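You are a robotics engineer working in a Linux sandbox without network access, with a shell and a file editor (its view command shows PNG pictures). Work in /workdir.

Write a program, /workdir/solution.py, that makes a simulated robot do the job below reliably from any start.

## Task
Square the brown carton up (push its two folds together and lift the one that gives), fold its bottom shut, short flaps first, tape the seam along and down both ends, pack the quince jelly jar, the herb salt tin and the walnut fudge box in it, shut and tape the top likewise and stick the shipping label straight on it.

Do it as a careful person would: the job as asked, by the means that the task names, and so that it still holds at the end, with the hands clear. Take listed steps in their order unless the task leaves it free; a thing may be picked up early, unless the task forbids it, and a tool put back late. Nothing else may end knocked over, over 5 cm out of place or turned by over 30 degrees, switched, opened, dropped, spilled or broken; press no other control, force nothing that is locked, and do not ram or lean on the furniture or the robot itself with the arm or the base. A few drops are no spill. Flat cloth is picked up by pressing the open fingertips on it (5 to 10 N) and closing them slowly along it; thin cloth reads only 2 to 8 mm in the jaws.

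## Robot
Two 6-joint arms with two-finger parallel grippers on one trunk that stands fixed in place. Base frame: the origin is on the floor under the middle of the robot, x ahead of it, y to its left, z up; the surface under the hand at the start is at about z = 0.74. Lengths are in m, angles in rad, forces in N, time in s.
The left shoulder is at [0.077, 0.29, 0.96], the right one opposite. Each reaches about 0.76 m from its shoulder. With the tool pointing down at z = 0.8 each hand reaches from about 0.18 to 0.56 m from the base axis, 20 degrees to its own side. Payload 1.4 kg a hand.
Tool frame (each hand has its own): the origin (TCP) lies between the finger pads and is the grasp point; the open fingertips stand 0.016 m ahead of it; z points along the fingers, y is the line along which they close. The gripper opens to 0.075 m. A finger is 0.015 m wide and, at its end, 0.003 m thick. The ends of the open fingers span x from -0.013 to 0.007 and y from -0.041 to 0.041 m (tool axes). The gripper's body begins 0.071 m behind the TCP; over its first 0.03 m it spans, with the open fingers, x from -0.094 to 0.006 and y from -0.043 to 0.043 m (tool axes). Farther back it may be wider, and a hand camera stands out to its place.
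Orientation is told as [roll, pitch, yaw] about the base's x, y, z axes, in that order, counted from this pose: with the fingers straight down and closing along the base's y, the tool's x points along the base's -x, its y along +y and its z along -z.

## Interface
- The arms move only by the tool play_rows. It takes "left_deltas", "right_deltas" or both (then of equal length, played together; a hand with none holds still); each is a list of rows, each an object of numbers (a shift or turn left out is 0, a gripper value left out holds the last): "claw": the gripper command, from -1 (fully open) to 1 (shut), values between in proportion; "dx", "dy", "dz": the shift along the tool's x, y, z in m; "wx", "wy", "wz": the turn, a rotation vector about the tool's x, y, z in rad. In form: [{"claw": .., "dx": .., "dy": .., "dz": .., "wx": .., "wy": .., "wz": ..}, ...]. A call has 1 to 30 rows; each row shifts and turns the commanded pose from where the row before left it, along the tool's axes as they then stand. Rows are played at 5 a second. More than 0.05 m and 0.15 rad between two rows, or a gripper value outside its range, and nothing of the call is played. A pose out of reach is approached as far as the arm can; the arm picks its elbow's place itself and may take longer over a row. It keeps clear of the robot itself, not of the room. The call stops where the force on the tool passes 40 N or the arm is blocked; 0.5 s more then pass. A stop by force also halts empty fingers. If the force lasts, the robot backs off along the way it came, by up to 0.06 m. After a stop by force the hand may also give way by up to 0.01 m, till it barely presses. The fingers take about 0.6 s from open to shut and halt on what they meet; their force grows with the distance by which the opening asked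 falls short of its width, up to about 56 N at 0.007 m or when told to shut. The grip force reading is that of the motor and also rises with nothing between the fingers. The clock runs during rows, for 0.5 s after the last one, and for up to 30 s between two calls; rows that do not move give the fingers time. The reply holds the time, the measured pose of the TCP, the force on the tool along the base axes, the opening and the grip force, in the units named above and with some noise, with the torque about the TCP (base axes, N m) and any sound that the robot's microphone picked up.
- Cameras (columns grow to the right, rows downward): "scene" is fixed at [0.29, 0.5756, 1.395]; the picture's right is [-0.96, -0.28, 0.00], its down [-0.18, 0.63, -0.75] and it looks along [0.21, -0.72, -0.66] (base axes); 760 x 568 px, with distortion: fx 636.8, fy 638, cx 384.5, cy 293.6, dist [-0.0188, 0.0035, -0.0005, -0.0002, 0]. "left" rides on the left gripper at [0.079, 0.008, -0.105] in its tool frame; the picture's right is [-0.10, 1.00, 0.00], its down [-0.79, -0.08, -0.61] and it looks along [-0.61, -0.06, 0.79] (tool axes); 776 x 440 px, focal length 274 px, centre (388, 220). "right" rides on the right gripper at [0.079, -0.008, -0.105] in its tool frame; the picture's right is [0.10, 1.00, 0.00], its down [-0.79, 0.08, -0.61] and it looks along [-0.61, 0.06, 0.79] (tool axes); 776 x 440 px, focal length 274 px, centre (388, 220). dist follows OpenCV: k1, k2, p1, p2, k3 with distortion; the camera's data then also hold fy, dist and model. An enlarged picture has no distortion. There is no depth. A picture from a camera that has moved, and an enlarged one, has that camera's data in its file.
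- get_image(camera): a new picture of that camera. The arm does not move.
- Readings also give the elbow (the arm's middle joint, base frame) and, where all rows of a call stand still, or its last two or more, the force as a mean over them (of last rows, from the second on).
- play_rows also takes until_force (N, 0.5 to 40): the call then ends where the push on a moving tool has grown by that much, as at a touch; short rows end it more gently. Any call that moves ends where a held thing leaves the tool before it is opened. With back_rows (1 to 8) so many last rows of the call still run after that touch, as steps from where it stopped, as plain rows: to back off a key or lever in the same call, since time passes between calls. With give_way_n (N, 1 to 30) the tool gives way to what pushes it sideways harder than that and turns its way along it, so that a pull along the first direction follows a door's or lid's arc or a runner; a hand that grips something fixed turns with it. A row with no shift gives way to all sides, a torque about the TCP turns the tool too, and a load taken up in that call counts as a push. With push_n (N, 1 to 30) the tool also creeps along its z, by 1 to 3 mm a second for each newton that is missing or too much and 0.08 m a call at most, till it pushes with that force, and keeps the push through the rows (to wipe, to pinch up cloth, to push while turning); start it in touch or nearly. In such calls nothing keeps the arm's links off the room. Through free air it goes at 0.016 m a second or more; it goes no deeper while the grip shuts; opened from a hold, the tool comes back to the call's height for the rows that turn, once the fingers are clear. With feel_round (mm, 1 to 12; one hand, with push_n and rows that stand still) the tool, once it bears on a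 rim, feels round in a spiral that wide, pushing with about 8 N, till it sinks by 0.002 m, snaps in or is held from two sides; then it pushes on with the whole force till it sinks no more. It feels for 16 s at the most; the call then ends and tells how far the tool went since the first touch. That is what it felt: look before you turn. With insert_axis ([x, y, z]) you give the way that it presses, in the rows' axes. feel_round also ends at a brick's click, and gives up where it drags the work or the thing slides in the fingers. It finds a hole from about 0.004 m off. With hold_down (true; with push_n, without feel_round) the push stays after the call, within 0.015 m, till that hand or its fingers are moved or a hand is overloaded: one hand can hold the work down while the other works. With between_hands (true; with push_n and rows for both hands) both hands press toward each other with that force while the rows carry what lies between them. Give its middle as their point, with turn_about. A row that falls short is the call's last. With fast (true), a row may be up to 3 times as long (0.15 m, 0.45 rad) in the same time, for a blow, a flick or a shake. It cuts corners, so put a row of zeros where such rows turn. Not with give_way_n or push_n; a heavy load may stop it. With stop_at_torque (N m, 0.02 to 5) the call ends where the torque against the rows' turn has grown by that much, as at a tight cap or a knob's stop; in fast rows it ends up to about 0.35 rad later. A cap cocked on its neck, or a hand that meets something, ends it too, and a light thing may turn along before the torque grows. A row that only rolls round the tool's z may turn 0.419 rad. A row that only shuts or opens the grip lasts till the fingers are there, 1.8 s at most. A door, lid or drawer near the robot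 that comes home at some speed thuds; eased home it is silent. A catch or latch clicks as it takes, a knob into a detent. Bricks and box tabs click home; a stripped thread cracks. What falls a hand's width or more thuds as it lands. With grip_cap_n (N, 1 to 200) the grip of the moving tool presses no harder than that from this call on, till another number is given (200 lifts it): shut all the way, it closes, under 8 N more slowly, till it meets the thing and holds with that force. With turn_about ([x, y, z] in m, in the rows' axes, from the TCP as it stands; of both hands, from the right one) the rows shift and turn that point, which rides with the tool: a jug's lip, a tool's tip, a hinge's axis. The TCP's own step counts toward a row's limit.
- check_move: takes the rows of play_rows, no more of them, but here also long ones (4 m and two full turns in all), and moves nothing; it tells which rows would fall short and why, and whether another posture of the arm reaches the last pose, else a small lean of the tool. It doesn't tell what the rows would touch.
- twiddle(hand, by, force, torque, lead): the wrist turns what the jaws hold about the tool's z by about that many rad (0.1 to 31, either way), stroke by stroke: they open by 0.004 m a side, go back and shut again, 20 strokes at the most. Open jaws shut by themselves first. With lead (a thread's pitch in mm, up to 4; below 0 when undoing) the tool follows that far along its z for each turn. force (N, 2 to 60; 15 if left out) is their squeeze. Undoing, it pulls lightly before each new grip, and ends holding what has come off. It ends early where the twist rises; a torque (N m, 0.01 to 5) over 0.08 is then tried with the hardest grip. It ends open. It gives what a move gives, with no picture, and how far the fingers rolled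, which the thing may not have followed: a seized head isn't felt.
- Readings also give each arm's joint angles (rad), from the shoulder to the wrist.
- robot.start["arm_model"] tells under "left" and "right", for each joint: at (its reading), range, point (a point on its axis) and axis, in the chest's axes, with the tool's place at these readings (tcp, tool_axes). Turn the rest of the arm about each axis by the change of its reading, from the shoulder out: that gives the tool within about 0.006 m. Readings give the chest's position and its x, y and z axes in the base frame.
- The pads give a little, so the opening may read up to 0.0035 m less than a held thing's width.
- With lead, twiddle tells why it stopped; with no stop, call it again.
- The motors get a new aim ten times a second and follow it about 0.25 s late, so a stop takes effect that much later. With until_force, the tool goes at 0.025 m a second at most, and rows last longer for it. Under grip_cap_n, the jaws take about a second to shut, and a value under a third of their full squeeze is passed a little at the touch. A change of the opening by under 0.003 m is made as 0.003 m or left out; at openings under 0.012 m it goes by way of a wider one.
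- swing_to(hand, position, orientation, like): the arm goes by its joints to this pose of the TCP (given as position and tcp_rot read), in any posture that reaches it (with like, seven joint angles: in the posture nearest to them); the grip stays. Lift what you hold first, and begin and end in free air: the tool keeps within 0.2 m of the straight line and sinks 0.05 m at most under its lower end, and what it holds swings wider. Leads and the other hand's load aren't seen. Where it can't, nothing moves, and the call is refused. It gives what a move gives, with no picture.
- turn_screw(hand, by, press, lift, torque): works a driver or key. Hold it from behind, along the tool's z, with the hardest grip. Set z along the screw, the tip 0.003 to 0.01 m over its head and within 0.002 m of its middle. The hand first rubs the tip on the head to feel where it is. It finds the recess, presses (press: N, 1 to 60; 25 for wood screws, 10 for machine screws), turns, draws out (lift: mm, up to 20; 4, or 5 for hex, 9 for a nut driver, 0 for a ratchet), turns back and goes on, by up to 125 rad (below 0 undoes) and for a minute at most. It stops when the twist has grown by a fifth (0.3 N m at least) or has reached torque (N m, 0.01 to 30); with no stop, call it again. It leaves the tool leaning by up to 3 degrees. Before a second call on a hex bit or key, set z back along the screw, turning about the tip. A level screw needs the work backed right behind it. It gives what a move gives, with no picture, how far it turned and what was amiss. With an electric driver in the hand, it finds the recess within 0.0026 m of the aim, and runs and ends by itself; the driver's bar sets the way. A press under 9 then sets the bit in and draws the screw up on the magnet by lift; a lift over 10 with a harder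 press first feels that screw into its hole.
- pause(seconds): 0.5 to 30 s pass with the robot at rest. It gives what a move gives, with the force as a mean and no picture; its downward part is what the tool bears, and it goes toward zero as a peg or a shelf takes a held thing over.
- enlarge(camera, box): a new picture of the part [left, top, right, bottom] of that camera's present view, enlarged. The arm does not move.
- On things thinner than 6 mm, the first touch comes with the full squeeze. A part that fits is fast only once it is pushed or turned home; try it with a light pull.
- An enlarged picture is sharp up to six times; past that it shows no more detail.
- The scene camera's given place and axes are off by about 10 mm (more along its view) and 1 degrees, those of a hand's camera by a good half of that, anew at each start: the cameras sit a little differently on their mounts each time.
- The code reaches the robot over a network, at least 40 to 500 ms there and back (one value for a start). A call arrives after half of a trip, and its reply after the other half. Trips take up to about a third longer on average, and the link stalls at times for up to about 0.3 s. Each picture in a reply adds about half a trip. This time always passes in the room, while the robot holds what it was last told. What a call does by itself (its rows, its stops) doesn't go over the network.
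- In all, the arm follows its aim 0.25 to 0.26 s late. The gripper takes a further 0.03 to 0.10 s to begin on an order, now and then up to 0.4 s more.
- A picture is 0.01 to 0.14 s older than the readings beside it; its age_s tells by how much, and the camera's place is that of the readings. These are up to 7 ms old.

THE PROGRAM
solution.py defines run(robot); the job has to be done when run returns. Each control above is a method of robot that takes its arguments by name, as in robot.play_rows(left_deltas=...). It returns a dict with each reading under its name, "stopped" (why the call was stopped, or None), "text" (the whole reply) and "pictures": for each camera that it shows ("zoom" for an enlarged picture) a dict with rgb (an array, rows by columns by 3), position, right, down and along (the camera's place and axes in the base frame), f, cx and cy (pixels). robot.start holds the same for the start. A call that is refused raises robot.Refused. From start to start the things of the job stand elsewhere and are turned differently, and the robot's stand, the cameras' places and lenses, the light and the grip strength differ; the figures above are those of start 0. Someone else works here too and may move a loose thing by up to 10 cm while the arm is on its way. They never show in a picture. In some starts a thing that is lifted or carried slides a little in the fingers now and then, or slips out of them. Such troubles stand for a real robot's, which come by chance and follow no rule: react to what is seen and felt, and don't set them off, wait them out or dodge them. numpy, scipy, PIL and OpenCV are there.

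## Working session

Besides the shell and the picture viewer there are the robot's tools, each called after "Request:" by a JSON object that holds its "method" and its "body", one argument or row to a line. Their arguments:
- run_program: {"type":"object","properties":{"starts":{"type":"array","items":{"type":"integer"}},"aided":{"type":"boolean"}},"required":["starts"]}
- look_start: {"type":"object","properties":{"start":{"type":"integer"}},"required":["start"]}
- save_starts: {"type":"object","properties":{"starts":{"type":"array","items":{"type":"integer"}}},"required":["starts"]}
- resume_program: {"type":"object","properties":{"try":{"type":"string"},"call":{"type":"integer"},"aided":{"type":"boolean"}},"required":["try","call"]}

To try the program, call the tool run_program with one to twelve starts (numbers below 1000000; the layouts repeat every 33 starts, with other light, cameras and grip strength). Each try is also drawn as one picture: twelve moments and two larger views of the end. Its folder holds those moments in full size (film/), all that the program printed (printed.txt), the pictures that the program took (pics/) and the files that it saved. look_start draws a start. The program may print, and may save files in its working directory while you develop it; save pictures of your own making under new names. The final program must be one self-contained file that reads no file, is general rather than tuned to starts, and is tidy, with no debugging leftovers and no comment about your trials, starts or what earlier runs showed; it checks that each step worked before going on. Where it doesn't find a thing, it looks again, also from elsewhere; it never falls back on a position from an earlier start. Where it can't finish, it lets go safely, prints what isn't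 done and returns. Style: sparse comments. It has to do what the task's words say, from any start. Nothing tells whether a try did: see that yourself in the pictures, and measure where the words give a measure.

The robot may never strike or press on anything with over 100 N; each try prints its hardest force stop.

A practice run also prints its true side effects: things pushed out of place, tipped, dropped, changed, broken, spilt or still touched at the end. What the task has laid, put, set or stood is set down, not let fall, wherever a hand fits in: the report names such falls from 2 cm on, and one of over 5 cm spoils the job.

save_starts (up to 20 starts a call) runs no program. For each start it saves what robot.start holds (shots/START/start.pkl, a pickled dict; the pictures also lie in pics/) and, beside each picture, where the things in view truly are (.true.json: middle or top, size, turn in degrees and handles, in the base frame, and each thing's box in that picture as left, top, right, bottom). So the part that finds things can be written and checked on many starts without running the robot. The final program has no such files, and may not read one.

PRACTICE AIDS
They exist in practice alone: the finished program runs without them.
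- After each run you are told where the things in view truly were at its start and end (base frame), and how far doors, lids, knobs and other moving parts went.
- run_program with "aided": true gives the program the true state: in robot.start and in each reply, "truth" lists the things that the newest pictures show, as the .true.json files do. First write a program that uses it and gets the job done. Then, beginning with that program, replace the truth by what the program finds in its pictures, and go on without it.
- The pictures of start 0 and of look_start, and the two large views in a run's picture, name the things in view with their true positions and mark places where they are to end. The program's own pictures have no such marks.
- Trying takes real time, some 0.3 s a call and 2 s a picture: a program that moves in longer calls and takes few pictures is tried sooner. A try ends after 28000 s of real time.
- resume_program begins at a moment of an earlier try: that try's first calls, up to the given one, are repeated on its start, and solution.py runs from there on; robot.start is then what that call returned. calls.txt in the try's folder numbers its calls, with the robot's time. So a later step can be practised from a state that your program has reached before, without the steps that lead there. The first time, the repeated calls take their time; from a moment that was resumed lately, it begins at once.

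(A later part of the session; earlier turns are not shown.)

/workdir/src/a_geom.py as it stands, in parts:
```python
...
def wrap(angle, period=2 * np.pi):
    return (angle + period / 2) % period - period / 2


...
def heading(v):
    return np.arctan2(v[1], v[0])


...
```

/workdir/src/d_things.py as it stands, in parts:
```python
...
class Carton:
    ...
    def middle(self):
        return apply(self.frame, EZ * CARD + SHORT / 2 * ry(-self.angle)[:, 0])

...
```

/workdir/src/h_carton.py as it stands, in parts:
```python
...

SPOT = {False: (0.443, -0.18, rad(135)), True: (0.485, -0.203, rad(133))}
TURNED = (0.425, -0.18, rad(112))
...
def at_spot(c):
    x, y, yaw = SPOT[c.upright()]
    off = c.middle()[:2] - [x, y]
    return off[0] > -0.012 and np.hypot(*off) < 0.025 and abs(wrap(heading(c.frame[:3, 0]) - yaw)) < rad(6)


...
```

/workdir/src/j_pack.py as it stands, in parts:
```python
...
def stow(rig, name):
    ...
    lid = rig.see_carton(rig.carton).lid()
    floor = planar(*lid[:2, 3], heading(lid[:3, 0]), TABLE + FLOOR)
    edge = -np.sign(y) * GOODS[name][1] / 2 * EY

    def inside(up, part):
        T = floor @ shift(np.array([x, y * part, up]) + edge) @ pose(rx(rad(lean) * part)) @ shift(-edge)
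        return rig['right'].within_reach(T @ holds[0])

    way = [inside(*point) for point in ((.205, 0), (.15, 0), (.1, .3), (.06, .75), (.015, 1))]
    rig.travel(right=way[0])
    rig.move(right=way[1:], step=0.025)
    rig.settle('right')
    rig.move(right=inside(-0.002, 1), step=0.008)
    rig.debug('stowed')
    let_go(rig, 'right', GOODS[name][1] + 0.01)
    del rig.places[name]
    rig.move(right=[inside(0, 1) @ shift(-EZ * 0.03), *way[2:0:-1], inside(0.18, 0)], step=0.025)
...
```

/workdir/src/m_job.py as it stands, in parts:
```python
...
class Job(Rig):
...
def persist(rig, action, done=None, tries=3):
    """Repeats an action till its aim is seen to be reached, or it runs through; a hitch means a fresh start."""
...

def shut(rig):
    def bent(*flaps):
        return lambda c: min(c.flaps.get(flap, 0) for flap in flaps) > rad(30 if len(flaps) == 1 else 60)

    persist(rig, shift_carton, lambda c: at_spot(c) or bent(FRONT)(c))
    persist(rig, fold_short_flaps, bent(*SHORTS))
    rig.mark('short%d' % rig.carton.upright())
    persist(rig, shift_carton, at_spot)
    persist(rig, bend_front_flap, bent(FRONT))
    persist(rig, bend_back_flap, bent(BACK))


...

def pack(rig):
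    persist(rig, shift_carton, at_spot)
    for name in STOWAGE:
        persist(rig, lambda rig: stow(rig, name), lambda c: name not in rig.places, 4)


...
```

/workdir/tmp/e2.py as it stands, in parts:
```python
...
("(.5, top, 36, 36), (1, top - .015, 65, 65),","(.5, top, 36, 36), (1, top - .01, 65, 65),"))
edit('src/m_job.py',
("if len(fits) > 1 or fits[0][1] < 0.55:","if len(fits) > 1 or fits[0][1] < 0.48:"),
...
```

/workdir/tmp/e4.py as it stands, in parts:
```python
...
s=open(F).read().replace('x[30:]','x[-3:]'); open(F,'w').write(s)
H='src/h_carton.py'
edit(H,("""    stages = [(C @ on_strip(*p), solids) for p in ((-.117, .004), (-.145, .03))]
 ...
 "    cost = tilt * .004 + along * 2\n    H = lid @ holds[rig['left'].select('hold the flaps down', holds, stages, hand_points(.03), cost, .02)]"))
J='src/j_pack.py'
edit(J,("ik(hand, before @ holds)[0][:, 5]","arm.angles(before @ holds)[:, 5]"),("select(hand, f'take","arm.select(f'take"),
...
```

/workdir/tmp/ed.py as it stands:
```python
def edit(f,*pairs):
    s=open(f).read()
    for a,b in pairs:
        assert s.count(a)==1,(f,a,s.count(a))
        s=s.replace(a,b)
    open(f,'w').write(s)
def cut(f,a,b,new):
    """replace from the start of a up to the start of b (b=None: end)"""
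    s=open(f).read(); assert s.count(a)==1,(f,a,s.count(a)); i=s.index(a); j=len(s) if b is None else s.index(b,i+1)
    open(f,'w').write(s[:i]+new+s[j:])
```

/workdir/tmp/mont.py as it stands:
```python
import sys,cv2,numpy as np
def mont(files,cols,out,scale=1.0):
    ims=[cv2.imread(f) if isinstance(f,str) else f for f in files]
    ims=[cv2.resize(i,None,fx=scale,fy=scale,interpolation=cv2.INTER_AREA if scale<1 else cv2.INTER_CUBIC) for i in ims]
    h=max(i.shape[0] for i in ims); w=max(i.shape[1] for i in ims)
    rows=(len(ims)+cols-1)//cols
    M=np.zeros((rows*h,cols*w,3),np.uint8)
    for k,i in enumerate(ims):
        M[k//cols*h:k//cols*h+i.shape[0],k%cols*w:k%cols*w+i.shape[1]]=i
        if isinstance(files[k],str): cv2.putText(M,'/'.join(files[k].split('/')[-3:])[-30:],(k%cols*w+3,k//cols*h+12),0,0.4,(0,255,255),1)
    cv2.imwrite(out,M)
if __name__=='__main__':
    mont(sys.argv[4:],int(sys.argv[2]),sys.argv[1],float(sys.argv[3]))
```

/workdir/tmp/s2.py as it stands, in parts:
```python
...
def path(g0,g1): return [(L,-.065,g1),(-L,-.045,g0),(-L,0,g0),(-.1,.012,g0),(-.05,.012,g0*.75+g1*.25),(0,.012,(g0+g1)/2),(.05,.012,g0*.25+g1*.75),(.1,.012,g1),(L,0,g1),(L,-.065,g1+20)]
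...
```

```bash
cd /workdir; python - <<'E'
import sys; sys.path.insert(0,'tmp')
from ed import *
edit('src/h_carton.py',("False: (0.443, -0.18, rad(135))","False: (0.439, -0.176, rad(135))"),
("""    off = c.middle()[:2] - [x, y]
    return off[0] > -0.012 and np.hypot(*off) < 0.025 and abs(wrap(heading(c.frame[:3, 0]) - yaw)) < rad(6)
""","""    return np.linalg.norm(c.middle()[:2] - [x, y]) < 0.014 and abs(wrap(heading(c.frame[:3, 0]) - yaw)) < rad(4.5)
"""))
edit('src/j_pack.py',("((.205, 0), (.15, 0)","((.198, 0), (.15, 0)"))
edit('src/m_job.py',("""    persist(rig, shift_carton, lambda c: at_spot(c) or bent(FRONT)(c))
""","""    straighten(rig)
"""),("""    persist(rig, shift_carton, at_spot)
    persist(rig, bend_front""","""    straighten(rig)
    persist(rig, bend_front"""),("""def pack(rig):
    persist(rig, shift_carton, at_spot)
""","""def pack(rig):
    straighten(rig)
"""),("def shut(rig):\n",'''def straighten(rig):
    """Brings the carton to the work spot, or as near to it as it will go."""
    with suppress(Failed):
        persist(rig, shift_carton, at_spot)


def shut(rig):
'''))
E
for s in 1 4 6 8 9 11; do echo "== $s"; grep -v "^   [0-9]\|^     p=\|^  low\|rip$" runs/082_start$s/printed.txt | grep "open_up\|stand_up\|stood\|square_up\|sheared" | sed 's/rot=\[[^]]*\] //' | cut -c1-230 | head -$((s==1?12:7)); done
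```

```text
== 1
[77 165s] open_up? [ 434 -120  746] yaw=-106 up=-0.00 wall=2.0  | err=[-0.2 -1.4 -0.2] wall+0.0  slr:0.89/1.0 
[102 196s] open_up [448 -93 792] yaw=-105 up=0.00 wall=41.0  | err=[ 2.   4.8 -3.2] wall-2.8 rb-6 fb-14 slr:0.54/1.9 BAD
[106 204s] stand_up? [448 -93 792] yaw=-105 up=0.00 wall=41.0  | err=[ 2.6  3.3 -1.7] wall-1.8 fb-12 slr:0.56/1.6 
[111 217s] (stood) [ 431 -162  878] yaw=156 up=-0.98 wall=46.4  l:[ 377 -334  103] e=[1 1 4] r:[17 58 38] e=[6 1 3]
[125 248s] stand_up [ 398 -158  866] yaw=4 up=-1.00 wall=47.0  | err=[ 0.2 -3.6  0.2] wall+0.9 lb+9 slr:0.33/3.8 slrr:0.38/3.4 slrrl:0.39/2.8 slrrlr:0.42/2.1 BAD
MARK stood call 125
== 4
[100 191s] open_up? [ 522 -271  746] yaw=-82 up=0.00 wall=2.0  | err=[ 0.2  0.7 -0.3] wall+0.0  slr:0.77/1.3 
[133 232s] open_up [ 526 -247  794] yaw=-81 up=-0.00 wall=44.1  | err=[ 0.2  0.4 -0.5] wall+0.0  slr:0.51/1.7 
[137 240s] stand_up? [ 526 -247  795] yaw=-81 up=-0.00 wall=44.1  | err=[0.4 1.1 0.2] wall+0.9 fb-7 slr:0.55/1.7 
[142 254s] (stood) [ 438 -169  873] yaw=155 up=-0.99 wall=56.4  l:[ 371 -326  151] e=[0 2 1] r:[13 64 34] e=[ 3  4 -3]
[147 257s] stand_up [ 439 -166  866] yaw=156 up=-1.00 wall=55.4  | err=[ 0.9 -1.2  0.1] wall-0.1  slr:0.49/2.6 
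MARK stood call 147
[151 263s] square_up? [ 439 -166  866] yaw=156 up=-1.00 wall=55.4  | err=[ 1.1 -0.7  0.1] wall-0.4  slr:0.54/2.6 
== 6
[85 176s] open_up? [465 -96 746] yaw=-116 up=0.00 wall=2.0  | err=[ 0.3  0.5 -0.2] wall+0.0  slr:0.91/1.0 
[114 212s] open_up [485 -75 794] yaw=-115 up=-0.00 wall=44.0  | err=[ 1.3  3.2 -1.6] wall-1.4  slr:0.60/1.8 
[118 221s] stand_up? [485 -75 794] yaw=-115 up=-0.00 wall=44.0  | err=[ 1.   2.3 -1.4] wall-1.1 rb-6 slr:0.61/2.0 
[123 235s] (stood) [ 434 -161  874] yaw=136 up=-0.99 wall=50.4 bb=-4 l:[ 454 -179  146] e=[-1  0  2] r:[ 7 59 38] e=[3 1 5]
[134 261s] stand_up [ 432 -152  866] yaw=142 up=-1.00 wall=50.9  | err=[0.7 1.2 0.2] wall-0.6 lb+8 slr:0.35/2.9 slrr:0.41/2.7 slrrl:0.43/2.5 
MARK stood call 134
[138 266s] square_up? [ 432 -152  866] yaw=142 up=-1.00 wall=50.9  | err=[-0.5  0.3  0.1] wall-0.5  slr:0.52/3.3 
== 8
[72 154s] open_up? [469 -36 746] yaw=-104 up=-0.00 wall=2.0  | err=[-2.7  2.5 -0.2] wall+0.0  slr:0.77/1.2 
[95 183s] open_up [486  -9 794] yaw=-102 up=-0.00 wall=44.2  | err=[-2.6  1.3 -1.7] wall-1.4  slr:0.58/1.8 
[99 192s] stand_up? [486  -9 795] yaw=-102 up=-0.00 wall=44.2  | err=[-4.   3.2 -0.1] wall+0.4  slr:0.63/1.8 
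[104 206s] (stood) [ 446 -168  873] yaw=136 up=-1.00 wall=50.7 bb=-4 l:[ 469 -173  158] e=[3 1 6] r:[19 66 34] e=[1 3 1]
[112 222s] stand_up [ 443 -158  866] yaw=140 up=-1.00 wall=50.6  | err=[-1.2 -0.2  0.2] wall+0.5 lb+10 slr:0.43/4.0 slrr:0.51/2.1 
MARK stood call 112
[119 237s] square_up? [ 443 -158  866] yaw=140 up=-1.00 wall=50.6  | err=[-1.1  0.2  0.2] wall+0.3 lb+7 slr:0.50/3.6 slrr:0.54/2.0 
== 9
[60 142s] open_up? [ 506 -168  746] yaw=-73 up=0.00 wall=2.0  | err=[ 0.6  0.3 -0.2] wall+0.0  slr:0.91/1.4 
[88 179s] open_up [ 510 -159  746] yaw=-72 up=0.00 wall=2.0  | err=[-3.5 -2.9  2.3] wall+2.0  slr:0.55/2.4 
[95 193s] open_up? [ 510 -159  746] yaw=-72 up=0.00 wall=2.0  | err=[ 3.5 -1.  -1.2] wall-0.7  slr:0.93/3.6 slrr:0.93/1.8 
[118 223s] open_up [ 512 -154  746] yaw=-71 up=0.00 wall=2.0  | err=[-2.9 -2.9  2.4] wall+2.1  slr:0.55/2.4 
[122 231s] open_up? [ 512 -154  746] yaw=-71 up=0.00 wall=2.0  | err=[-1.9 -1.2 -1. ] wall-0.6  slr:0.82/3.5 
[150 268s] open_up [ 508 -122  794] yaw=-68 up=-0.00 wall=43.7  | err=[-2.5 -0.2 -0.2] wall+0.1  slr:0.47/2.5 
[154 276s] stand_up? [ 508 -122  794] yaw=-68 up=-0.00 wall=43.7  | err=[-3.   0.1  0.6] wall+0.9  slr:0.52/2.7 
== 11
[87 195s] open_up? [ 457 -170  746] yaw=-81 up=0.00 wall=2.0  | err=[ 0.  -0.7 -0.2] wall+0.0  slr:0.84/1.1 
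[110 227s] open_up [ 459 -144  795] yaw=-79 up=-0.00 wall=45.5  | err=[ 1.2 -3.9 -4.2] wall-4.3  slr:0.63/2.0 
[114 235s] stand_up? [ 459 -144  795] yaw=-79 up=-0.00 wall=45.5  | err=[ 0.4 -0.2 -0.4] wall-0.1  slr:0.62/1.5 
[120 251s] (stood) [ 445 -176  870] yaw=155 up=-1.00 wall=48.7 bb=-5 l:[ 383 -322  167] e=[ 1 -1  0] r:[54 60 37] e=[2 2 1]
[125 254s] stand_up [ 444 -169  866] yaw=159 up=-1.00 wall=48.7  | err=[ 1.  -1.4  0.1] wall-0.1  slr:0.55/1.9 
MARK stood call 125
[129 260s] square_up? [ 444 -169  866] yaw=159 up=-1.00 wall=48.7  | err=[0.7 0.4 0.1] wall+1.1  slr:0.68/2.2 
```

```bash
cd /workdir; cat tmp/t1.py; cat tmp/t7.py; grep -v "^   [0-9]\|^     p=\|^  low\|rip$" runs/082_start9/printed.txt | sed -n 6,32p | sed 's/rot=\[[^]]*\] //' | cut -c1-200
```

```text
import sys; sys.path.insert(0,'/workdir/tmp'); sys.path.insert(0,'/workdir/dev')
from lab import *
from mont import mont
def draw(v,solids,tint,reach=.004,im=None):
    im=np.ascontiguousarray(v.rgb[...,::-1]).copy() if im is None else im
    im[~v.free]=im[~v.free]//2+np.array([60,0,0],np.uint8)
    P,side,_,off=v.edges(list(solids.values()),tint,reach)
    for p,o in zip(v.pixels(P),off):
        cv2.circle(im,(int(p[0]*8),int(p[1]*8)),14,(0,0,255) if np.isnan(o) else (0,255,0) if abs(o)<.0025 else (0,255,255),-1,cv2.LINE_AA,3)
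    return im,off
if __name__=='__main__':
    ims=[]
    for a in sys.argv[2:]:
        views,guesses,radius,t=pickle.load(open(f'runs/{sys.argv[1]}/fit_{a}.pkl','rb'))
        for v in views[:4]:
            im,off=draw(v,t.solids(),CARDBOARD); ims.append(cv2.resize(im,(776,int(776*im.shape[0]/im.shape[1])))[:500]); print(a,v.camera,len(off),np.isfinite(off).sum(),(abs(off)<.0025).sum())
    mont(ims,2,'/workdir/tmp/m.png',.9)
from t1 import *
D=pickle.load(open('tmp/D075.pkl','rb'))
for f in sorted(glob.glob('runs/075_start3/fit_*.pkl')):
    views,guesses,radius,t=pickle.load(open(f,'rb')); views[0].T=D@views[0].T
    n=1
    while n<len(views) and n<3 and views[n].camera not in [v.camera for v in views[:n]] and not (views[n].camera=='left' and views[n-1].camera=='right'): n+=1
    out=[]
    for V in (views[:1],views[:n]):
        t0=time.time(); fits=[fit_carton(V,c,0.08 if f.endswith('367.pkl') else 0) for c in guesses]; c,share,err=max(fits,key=lambda a:a[1]); text,bad=cdiff(c,t)
        out.append(f"{''.join(v.camera[0] for v in V)} {share:.2f}/{err*1000:.1f} {[round(float(a[1]),2) for a in fits] if len(fits)>1 else ''} {text} {'BAD'*int(bad)}")
    print(f[-7:-4],*out,f'{time.time()-t0:.1f}s',sep=' | ')
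MARK s1 call 56
[60 142s] open_up? [ 506 -168  746] yaw=-73 up=0.00 wall=2.0  | err=[ 0.6  0.3 -0.2] wall+0.0  slr:0.91/1.4 
[65 149s] (pin -0.1240 0.0046) [ 506 -168  746] yaw=-73 up=0.00 wall=2.0  l:[  24 -128    4] e=[ 1 -4  1] r:[257 -71  38] e=[-1 -1 -2]
[70 154s] (pin -0.1195 -0.0012) [ 507 -168  746] yaw=-74 up=0.00 wall=2.0  l:[  28 -123    6] e=[ 5 -3  3] r:[256 -72  37] e=[-1 -1 -3]
[75 161s] (touch) [ 507 -168  746] yaw=-74 up=0.00 wall=2.0  l:[  28 -123    7] e=[ 4 -3  3] r:[254 -69   9] e=[5 1 5]
[77 164s] (20) [ 509 -159  746] yaw=-72 up=0.00 wall=2.0  l:[  28 -124    6] e=[1 0 2] r:[211 -88  52] e=[-33  -8   4]
[79 167s] (opened) [ 509 -159  746] yaw=-72 up=-0.00 wall=2.0  l:[  28 -124    6] e=[1 0 2] r:[ 75 -81 127] e=[-11  -4  -2]
[81 170s] (eased) [ 509 -159  746] yaw=-72 up=-0.00 wall=2.0  l:[  28 -124    6] e=[1 0 2] r:[220 -78 147] e=[1 1 0]
[84 174s] (unpinned) [ 510 -159  746] yaw=-72 up=0.00 wall=2.0  l:[  29 -160   42] e=[ 3 -1  2] r:[220 -80 147] e=[0 0 0]
[88 179s] open_up [ 510 -159  746] yaw=-72 up=0.00 wall=2.0  | err=[-3.5 -2.9  2.3] wall+2.0  slr:0.55/2.4 
MARK half call 88
[95 193s] open_up? [ 510 -159  746] yaw=-72 up=0.00 wall=2.0  | err=[ 3.5 -1.  -1.2] wall-0.7  slr:0.93/3.6 slrr:0.93/1.8 
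[100 198s] (pin -0.1240 0.0003) [ 510 -160  746] yaw=-72 up=0.00 wall=2.0  l:[  28 -125    7] e=[ 3 -3  3] r:[259 -74  40] e=[0 0 0]
[105 205s] (touch) [ 510 -159  746] yaw=-72 up=0.00 wall=2.0  l:[  28 -125    7] e=[ 2 -3  3] r:[254 -66   9] e=[3 1 5]
[107 208s] (20) [ 511 -154  746] yaw=-71 up=0.00 wall=2.0  l:[  28 -125    7] e=[ 1 -1  3] r:[211 -82  54] e=[-32  -8   6]
[109 211s] (opened) [ 512 -154  746] yaw=-71 up=-0.00 wall=2.0  l:[  28 -125    7] e=[ 1 -1  3] r:[ 76 -76 128] e=[-9 -4 -1]
[111 214s] (eased) [ 512 -154  746] yaw=-71 up=-0.00 wall=2.0  l:[  28 -125    7] e=[ 1 -1  3] r:[220 -75 146] e=[ 0 -1 -1]
[114 218s] (unpinned) [ 512 -154  746] yaw=-71 up=-0.00 wall=2.0  l:[  32 -155   45] e=[5 0 5] r:[219 -76 146] e=[ 0 -2 -1]
[118 223s] open_up [ 512 -154  746] yaw=-71 up=0.00 wall=2.0  | err=[-2.9 -2.9  2.4] wall+2.1  slr:0.55/2.4 
MARK half call 118
[122 231s] open_up? [ 512 -154  746] yaw=-71 up=0.00 wall=2.0  | err=[-1.9 -1.2 -1. ] wall-0.6  slr:0.82/3.5 
[127 237s] (pin -0.1240 0.0068) [ 512 -154  746] yaw=-71 up=0.00 wall=2.0  l:[  27 -130    4] e=[ 2 -4  0] r:[259 -75  39] e=[-1 -1 -1]
[132 242s] (pin -0.1172 -0.0014) [ 512 -154  746] yaw=-71 up=0.00 wall=2.0  l:[  29 -123    7] e=[ 5 -3  3] r:[259 -75  39] e=[-1 -1 -1]
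[137 250s] (touch) [ 512 -154  746] yaw=-71 up=0.00 wall=2.0  l:[  29 -123    7] e=[ 5 -3  3] r:[254 -71   9] e=[4 1 5]
[139 252s] (20) [ 512 -140  769] yaw=-69 up=-0.00 wall=20.6  l:[  29 -123    7] e=[1 1 3] r:[243 -84  48] e=[-2  0  0]
[141 256s] (opened) [483 -61 815] yaw=-68 up=-0.00 wall=101.0 rb=3 l:[  29 -124    7] e=[0 2 3] r:[ 88 -86 131] e=[-1 -3  2]
[143 259s] (eased) [ 508 -122  794] yaw=-68 up=-0.00 wall=43.7  l:[  29 -124    7] e=[0 2 3] r:[224 -89 144] e=[ 1 -1 -3]
```

```bash
cd /workdir; wc -l src/*.py dev/lab.py; cat solution.py; ls runs | tail -12
```

```text
   162 src/a_geom.py
   292 src/b_arm.py
   302 src/c_rig.py
   100 src/d_things.py
   175 src/e_camera.py
   151 src/f_survey.py
   143 src/g_seeing.py
   363 src/h_carton.py
   141 src/i_shut.py
   137 src/j_pack.py
   164 src/k_tape.py
   103 src/l_label.py
   250 src/m_job.py
   194 dev/lab.py
  2677 total
import sys; sys.path.insert(0,'/workdir/dev')
from lab import *
def run(robot):
    start(robot,range(11))
077_start0
077_start7
078_start7
079_start0
080_start5
081_start12
082_start1
082_start11
082_start4
082_start6
082_start8
082_start9
```

```bash
cd /workdir; cat src/a_geom.py src/b_arm.py
```

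```text
"""Squares up a carton, tapes its bottom, packs it, tapes its top and labels it."""
import re
from contextlib import suppress

import cv2
import numpy as np
from scipy.ndimage import map_coordinates
from scipy.spatial.transform import Rotation

HANDS = ('left', 'right')
SIDE = {'left': -1.0, 'right': 1.0}
TABLE = 0.74
EX, EY, EZ = np.eye(3)
rad = np.radians


class Failed(Exception):
    """A step could not be done."""


def need(ok, what):
    if not ok:
        raise Failed(what)


# ---------------------------------------------------------------- geometry

def spin(axis, angle):
    c, s = np.cos(angle), np.sin(angle)
    R = np.zeros(np.shape(angle) + (3, 3))
    i, j = (axis + 1) % 3, (axis + 2) % 3
    R[..., axis, axis] = 1
    R[..., i, i] = R[..., j, j] = c
    R[..., i, j], R[..., j, i] = -s, s
    return R


def rx(angle):
    return spin(0, angle)


def ry(angle):
    return spin(1, angle)


def rz(angle):
    return spin(2, angle)


def rotv(v):
    return Rotation.from_rotvec(v).as_matrix()


def logr(R):
    return Rotation.from_matrix(R).as_rotvec()


def unit(v):
    v = np.asarray(v, float)
    return v / np.maximum(np.linalg.norm(v, axis=-1, keepdims=True), 1e-12)


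def wrap(angle, period=2 * np.pi):
    return (angle + period / 2) % period - period / 2


def pose(R, p=(0, 0, 0)):
    T = np.zeros(np.broadcast_shapes(np.shape(R)[:-2], np.shape(p)[:-1]) + (4, 4))
    T[..., :3, :3], T[..., :3, 3], T[..., 3, 3] = R, p, 1
    return T


def shift(p):
    return pose(np.eye(3), p)


def planar(x, y, yaw, z=TABLE):
    return pose(rz(yaw), [x, y, z])


def inv(T):
    R = np.swapaxes(T[..., :3, :3], -1, -2)
    return pose(R, -(R @ T[..., :3, 3:])[..., 0])


def apply(T, P):
    P = np.asarray(P, float)
    if P.ndim == 1:
        return T[..., :3, :3] @ P + T[..., :3, 3]
    return P @ np.swapaxes(T[..., :3, :3], -1, -2) + T[..., None, :3, 3]


def axes(z, x):
    """Rotation with the given z axis and its x axis as near to x as can be."""
    z = unit(z)
    x = unit(x - z * np.dot(x, z))
    return np.c_[x, np.cross(z, x), z]


def between(A, B, t):
    return pose(A[:3, :3] @ rotv(logr(A[:3, :3].T @ B[:3, :3]) * t), A[:3, 3] + (B[:3, 3] - A[:3, 3]) * t)


def gap(A, B):
    return np.linalg.norm(A[:3, 3] - B[:3, 3]), np.linalg.norm(logr(A[:3, :3].T @ B[:3, :3]))


def nudge(T, v):
    return T @ pose(rotv(v[3:]), v[:3])


def heading(v):
    return np.arctan2(v[1], v[0])


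def grid(*values):
    """All combinations of the values, as one array for each."""
    return [v.ravel() for v in np.meshgrid(*values, indexing='ij')]


def raised(T, by):
    return shift(EZ * by) @ T


def box(T, lo, hi):
    lo, hi = np.array(lo, float), np.array(hi, float)
    return inv(T @ shift((lo + hi) / 2)), np.abs(hi - lo) / 2, 0.0


def cylinder(T, radius, z0, z1):
    return inv(T @ shift(EZ * (z0 + z1) / 2)), EZ * abs(z1 - z0) / 2, radius


def rod(a, b, radius):
    d = np.subtract(b, a)
    return cylinder(pose(axes(d, [.3, .5, .7]), a), radius, -radius / 2, np.linalg.norm(d) + radius / 2)


def grown(solids, by):
    return {name: (frame, half + by, radius) for name, (frame, half, radius) in solids.items()}


def distance(solid, P):
    """How far the points lie from the solid; below zero inside it."""
    def joined(a, b):
        return np.sqrt(np.maximum(a, 0) ** 2 + np.maximum(b, 0) ** 2) + np.minimum(np.maximum(a, b), 0)

    frame, half, radius = solid
    d = np.abs(P @ frame[:3, :3].T + frame[:3, 3]) - half
    return joined(joined(d[..., 0], d[..., 1]) - radius, d[..., 2])


def shell(lo, hi, step):
    grid = [np.linspace(a, b, max(2, round((b - a) / step) + 1)) for a, b in zip(lo, hi)]
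    P = np.stack(np.meshgrid(*grid, indexing='ij'), -1).reshape(-1, 3)
    return P[(np.isclose(P, lo) | np.isclose(P, hi)).any(1)]


def rings(centre, radius, heights, count=12):
    a = np.linspace(0, 2 * np.pi, count, endpoint=False)
    return np.vstack([np.c_[centre[0] + radius * np.cos(a), centre[1] + radius * np.sin(a), np.full(count, z)]
                      for z in heights])
# ---------------------------------------------------------------- the arms

LOW = np.array([-2.583, -1.536, 0.035, -1.536, 0.035, -2.059])
HIGH = np.array([3.019, 2.059, 3.054, 1.536, 3.107, 2.059])
STIFFNESS = np.array([80, 80, 80, 10, 10, 10.0])
UPPER, FORE, BEND, WRIST = 0.264, 0.2523, 0.2402, 0.0737
FLANGE = np.array([0.0442, 0.0, 0.1665])
DOWN = np.diag([-1.0, 1.0, -1.0])
TIP = np.array([0.003, 0.0, 0.016])
OPEN = 0.075
LINK_POINTS = (np.linspace(.55, 1, 4), [1], np.linspace(.16, 1, 6), [.5, 1], [1])


def base_of(hand):
    return np.array([0.06, -0.3 * SIDE[hand], 0.96])


def chain(hand, q):
    """Tool pose, points along the arm from the shoulder to the wrist's motor, and the elbow's two sides."""
    s = SIDE[hand]
    q = np.moveaxis(q, -1, 0)
    H = rz(s * q[0])
    shoulder = base_of(hand) + H[..., 0] * 0.02
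    elbow = shoulder + (H @ ry(q[1]))[..., 2] * UPPER
    wrist = elbow + (H @ ry(q[1] + q[2] - BEND))[..., 2] * FORE
    F = H @ ry(q[1] + q[2] + q[3])
    end = wrist + F[..., 2] * WRIST
    R = F @ rx(s * (q[4] - np.pi / 2)) @ rz(s * q[5])
    forearm = elbow - (H @ ry(q[1] + q[2]))[..., 0] * FORE * np.sin(BEND)
    joints = (shoulder, elbow, forearm, wrist, end, end - F[..., 0] * 0.058)
    return pose(R, end + R @ FLANGE), joints, (elbow - H[..., 1] * 0.028, elbow + H[..., 1] * 0.028)


def fk(hand, q):
    return chain(hand, q)[0]


def ik(hand, T):
    """Joint angles, and how far they stay from their limits."""
    s, R = SIDE[hand], T[..., :3, :3]
    d = T[..., :3, 3] - R @ FLANGE - base_of(hand)
    swing = np.arctan2(d[..., 1], d[..., 0])
    Q = rz(-swing) @ R
    yaw = np.arcsin(np.clip(-Q[..., 1, 2], -1, 1))
    pitch = wrap(np.arctan2(Q[..., 0, 2], Q[..., 2, 2]) - 2.3) + 2.3
    M = rx(-yaw) @ ry(-pitch) @ Q
    r = np.hypot(d[..., 0], d[..., 1]) - 0.02 - WRIST * np.sin(pitch)
    z = d[..., 2] - WRIST * np.cos(pitch)
    span = np.hypot(r, z)
    bend = np.arccos(np.clip((span ** 2 - UPPER ** 2 - FORE ** 2) / (2 * UPPER * FORE), -1, 1))
    lean = np.arctan2(r, z) - np.arctan2(FORE * np.sin(bend), UPPER + FORE * np.cos(bend))
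    q = np.stack([s * swing, lean, bend + BEND, pitch - lean - bend - BEND, s * yaw + np.pi / 2,
                  s * np.arctan2(M[..., 1, 0], M[..., 0, 0])], -1)
    return q, np.minimum(np.minimum(q - LOW, HIGH - q).min(-1), (UPPER + FORE - span) * 10)


def levers(hand, q, point):
    """How a point of the tool moves with each joint."""
    P = apply(fk(hand, q[..., None, :] + np.r_[np.zeros((1, 6)), np.eye(6)] * 1e-6), point)
    return (P[..., 1:, :] - P[..., :1, :]) / 1e-6


def leaning(hand, q, push, point=TIP):
    """The angles that have to be asked of the soft joints for a push at q."""
    return q + levers(hand, q, point) @ push / STIFFNESS


# Sections of a finger: z, least x and thickness.
SECTIONS = np.array([[.016, -.002, .003], [0, -.018, .005], [-.02, -.038, .012], [-.037, -.057, .02],
                     [-.052, -.093, .025], [-.066, -.093, .025]])


def finger_points():
    points = []
    for z in (.016, .008, 0, -.008, -.016, -.025, -.034, -.043, -.052, -.064):
        x, thick = (np.interp(-z, -SECTIONS[:, 0], SECTIONS[:, k]) for k in (1, 2))
        points += [[u, y, z] for u in np.linspace(x, .007, 2 + int((.007 - x) / .016)) for y in (0, thick)]
    return np.array(points)


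FINGER = finger_points()
PALM = np.vstack([shell([-.095, -.042, -.086], [.007, .042, -.062], .018),
                  rings([-.044, 0], .029, np.arange(-.1, -.2, -.02), 10),
                  shell([.077, -.019, -.132], [.099, .019, -.11], .02),
                  [[x, 0, -.122] for x in np.arange(-.01, .08, .015)]])
SLAB = box(np.eye(4), [-.3, -.39, .8], [.163, .39, .896])
# The robot refuses a commanded pose that meets its own body; solids called 'told' are held against that pose.
FIXTURES = {'table': box(np.eye(4), [.2, -1, .6], [1.2, 1, TABLE]), 'slab': SLAB, 'told slab': SLAB,
            **{f'told {hand} base': cylinder(shift(base_of(hand)), .065, -.07, .05) for hand in HANDS}}
REST = {'left': fk('left', np.array([.3, -.75, 1.8, 1.3, 1.57, -.3])),
        'right': fk('right', np.array([.15, -.6, 1.85, 1.3, 1.57, .3]))}


def hand_points(width):
    finger = FINGER + EY * width / 2
    return np.vstack([finger, finger * [1, -1, 1], PALM])


def arm_solids(hand, q, width, footing=np.eye(4), cuts=(.016, 0, -.02, -.052)):
    T, joints, elbow = chain(hand, q)
    T, joints, elbow = footing @ T, apply(footing, joints), apply(footing, elbow)
    solids = [*(rod(a, b, .042) for a, b in [*zip(joints, joints[1:]), elbow]),
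              box(T, [-.095, -.042, -.086], [.007, .042, cuts[-1]]), box(T, [-.015, -.019, -.132], [.099, .019, -.11]),
              cylinder(T @ shift([-.044, 0, 0]), .03, -.2, -.08)]
    for z0, z1 in zip(cuts, cuts[1:]):
        x, thick = (np.interp(-max(z1, z0 - 0.017), -SECTIONS[:, 0], SECTIONS[:, k]) for k in (1, 2))
        solids += [box(T, [x, s * width / 2, z0], [.007, s * (width / 2 + thick), z1]) for s in (-1, 1)]
    return {f'{hand} arm {k}': solid for k, solid in enumerate(solids)}


def told(solids):
    return {'told ' + name: solid for name, solid in solids.items()}


def orientations(count=6000):
    """Rotations spread evenly (a super-Fibonacci spiral)."""
    k = np.arange(count) + 0.5
    r, s = np.sqrt(k / count), np.sqrt(1 - k / count)
    a, b = 2 * np.pi * k / np.sqrt(2), 2 * np.pi * k / 1.533751168755204
    return Rotation.from_quat(np.c_[r * np.sin(a), r * np.cos(a), s * np.sin(b), s * np.cos(b)]).as_matrix()


ORIENTATIONS = orientations()
WOBBLES = np.random.default_rng(0).normal(size=(60, 3))


def variants(R, *turns, weight=0.3):
    """R turned about each of the given axes by up to so many degrees either way, and a cost for each."""
    options = np.reshape(R, (-1, 3, 3))
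    cost = np.zeros(len(options))
    for axis, most in turns:
        angles = rad(np.linspace(-most, most, 1 + 2 * min(7, round(most / 6))))
        options = (rotv(angles[:, None] * unit(axis))[:, None] @ options).reshape(-1, 3, 3)
        cost = np.hypot(weight * angles[:, None] * (45 / most) ** 0.5, cost).ravel()
    return options, cost


class Limb:
    """Plans for one arm. Its links stand off the motors' angles by the offsets, and its base by the footing."""

    def __init__(self, hand):
        self.hand = hand
        self.adjust(np.zeros(6), np.eye(4))

    def adjust(self, offsets, footing):
        self.offsets, self.footing = offsets, footing
        self.low, self.high = LOW + np.maximum(offsets, 0), HIGH + np.minimum(offsets, 0)

    def tool(self, q):
        return self.footing @ fk(self.hand, q)

    def solve(self, T):
        """The links' angles, and how far they and the motors stay from their limits."""
        q, margin = ik(self.hand, inv(self.footing) @ T)
        return q, np.minimum(margin, np.minimum(q - self.low, self.high - q).min(-1))

    def angles(self, T):
        return self.solve(T)[0]

    def within_reach(self, T, margin=0.12):
        """The pose, with the tool tipped away from the shoulder as far as the wrist needs it."""
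        across = unit(np.cross(T[:3, 3] - base_of(self.hand), EZ))
        tipped = pose(rotv(rad(np.arange(0, 60, 2.0))[:, None] * across) @ T[:3, :3], T[:3, 3])
        return tipped[np.argmax(np.minimum(self.solve(tipped)[1], margin))]

    def solids(self, T, width, push=0 * EZ):
        """The arm with its tool at T, as it stands and as it is told to."""
        q = self.angles(T)
        return {**arm_solids(self.hand, q, width, self.footing),
                **told(arm_solids(self.hand, leaning(self.hand, q, push) - self.offsets, width))}

    def clearance(self, q, points, solids, grace=0.0, most=0.03, lean=0.0):
        """Least distance of the arm and of the tool's points from the solids, for each row of q."""
        def away(q, footing, names, most):
            T, joints, elbow = chain(self.hand, q)
            links = [a + (b - a) * t for a, b, span in zip(joints, joints[1:], LINK_POINTS) for t in span]
            T, links, least = footing @ T, apply(footing, np.stack([*elbow, *links], 1)), np.full(len(q), most)
            middle = apply(T, points.mean(0))
            for name in names:
                if name != f'told {self.hand} base':
                    least = np.minimum(least, distance(solids[name], links).min(1) - .042)
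                near = np.flatnonzero(distance(solids[name], middle) < radius + least)
                if len(near):
                    least[near] = np.minimum(least[near], (distance(solids[name], apply(T[near], points)) + grace).min(1))
            return least

        radius = np.linalg.norm(points - points.mean(0), axis=1).max()
        guarded = {name for name in solids if name.startswith('told')}
        refused = away(q + lean - self.offsets, np.eye(4), guarded, most)
        return np.minimum(away(q, self.footing, solids.keys() - guarded, most), (refused + .006) * most / (most + .006))

    def best_of(self, options, stages, points, cost=0.0, room=0.012, grace=0.0):
        """The best way to hold the tool, and its merit (1 at best).

        stages: (frame, solids[, push]); the tool stands at frame @ option in each.
        """
        q, margin = self.solve(np.array([stage[0] for stage in stages])[:, None] @ options)
        lean = np.zeros(q.shape)
        for k, stage in enumerate(stages):
            if len(stage) > 2:
                lean[k] = leaning(self.hand, q[k], stage[2]) - q[k]
                margin[k] = np.minimum(margin[k], self.solve(self.tool(q[k] + lean[k]))[1] + 0.15)
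        reach = np.minimum(margin.min(0) / 0.3, 1)
        reach[np.abs(np.diff(q, axis=0)).max((0, 2), initial=0) > 2.5] = -1
        cost = np.broadcast_to(cost, reach.shape)
        order = np.argsort(cost - reach)
        best = (-np.inf, 0, -9.0)
        for part in np.array_split(order, 1 + len(order) // 24):
            merit = reach[part].copy()
            for k, (_, solids, *_) in enumerate(stages):
                alive = np.flatnonzero((merit - cost[part] > best[0]) & (merit > 0))
                if len(alive):
                    free = self.clearance(q[k, part[alive]], points, solids, grace, room, lean[k, part[alive]])
                    merit[alive] = np.minimum(merit[alive], free / room)
            k = np.argmax(merit - cost[part])
            if merit[k] - cost[part[k]] > best[0]:
                best = (merit[k] - cost[part[k]], part[k], merit[k])
        return best[1], best[2]

    def select(self, what, options, stages, points, cost=0.0, room=0.012):
        k, merit = self.best_of(options, stages, points, cost, room)
        need(merit > 0.1, f'the {self.hand} hand finds no way to {what}')
        return k

    def choose(self, what, stages, cost):
        """The best way to touch the origins of the stages' frames with the shut fingertips."""
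        points, options = hand_points(0), ORIENTATIONS
        grace = np.maximum(0, 0.02 - 0.4 * np.linalg.norm(points - TIP, axis=1))
        for spread in (0.1, 0.04, None):
            options = options[cost(options) < 1]
            holds = pose(options, -options @ TIP)
            k, merit = self.best_of(holds, stages, points, cost(options), 0.02, grace)
            if spread:
                options = options[k] @ rotv(np.r_[np.zeros((1, 3)), WOBBLES * spread])
        need(merit > 0.1, f'the {self.hand} hand finds no way to {what}')
        return holds[k]


def route(arm, start, goal, points, solids, room=0.022):
    """Joint angles that lead from start to goal clear of the solids, or None."""
    ends = np.array([start, goal])
    tight = np.minimum(room, arm.clearance(ends, points, solids) - 0.002)

    def free(a, b):
        q = a + (b - a) * np.linspace(0, 1, 2 + int(np.abs((b - a) * [2, 2, 2, 1, 1, .5]).max() / .05))[1:, None]
        away = np.abs(q[:, None] - ends).max(-1)
        wanted = np.minimum(room, (tight + 0.04 * np.maximum(away - 0.1, 0)).min(1))
        return (arm.clearance(q, points, solids) >= wanted).all() and arm.tool(q)[:, 0, 3].min() > 0.17

    if free(start, goal):
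        return [start, goal]
    random = np.random.default_rng(1)
    trees = [[start], [goal]]
    parents = [[None], [None]]

    def grow(side, target, steps):
        k = int(np.argmin(np.linalg.norm(np.array(trees[side]) - target, axis=1)))
        for _ in range(steps):
            d = target - trees[side][k]
            step = trees[side][k] + d * min(1, 0.3 / max(np.linalg.norm(d), 1e-9))
            if not free(trees[side][k], step):
                break
            trees[side].append(step)
            parents[side].append(k)
            k = len(trees[side]) - 1
            if np.allclose(step, target):
                return k, True
        return k, False

    for turn in range(1500):
        side = turn % 2
        middle = start + (goal - start) * random.random() + [0, -.2, -.1, 0, 0, 0]
        target = np.clip(middle + random.normal(size=6) * min(.7, .25 + turn / 300), arm.low + .12, arm.high - .12)
        target[2] = max(target[2], BEND + 0.35)
        k = grow(side, target, 2)[0]
        j, met = grow(1 - side, trees[side][k], 20)
        if met:
            halves = []
            for tree, parent, i in zip(trees, parents, (j, k) if side else (k, j)):
                halves.append([])
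                while i is not None:
                    halves[-1].append(tree[i])
                    i = parent[i]
            path = halves[0][::-1] + halves[1][1:]
            for _ in range(2):
                short, i = [start], 0
                while i < len(path) - 1:
                    i = next((j for j in range(len(path) - 1, i + 1, -1) if free(path[i], path[j])), i + 1)
                    short.append(path[i])
                path = [a + (b - a) * t for a, b in zip(short, short[1:]) for t in (0, .3, .7)] + [goal]
            return short
    return None
```

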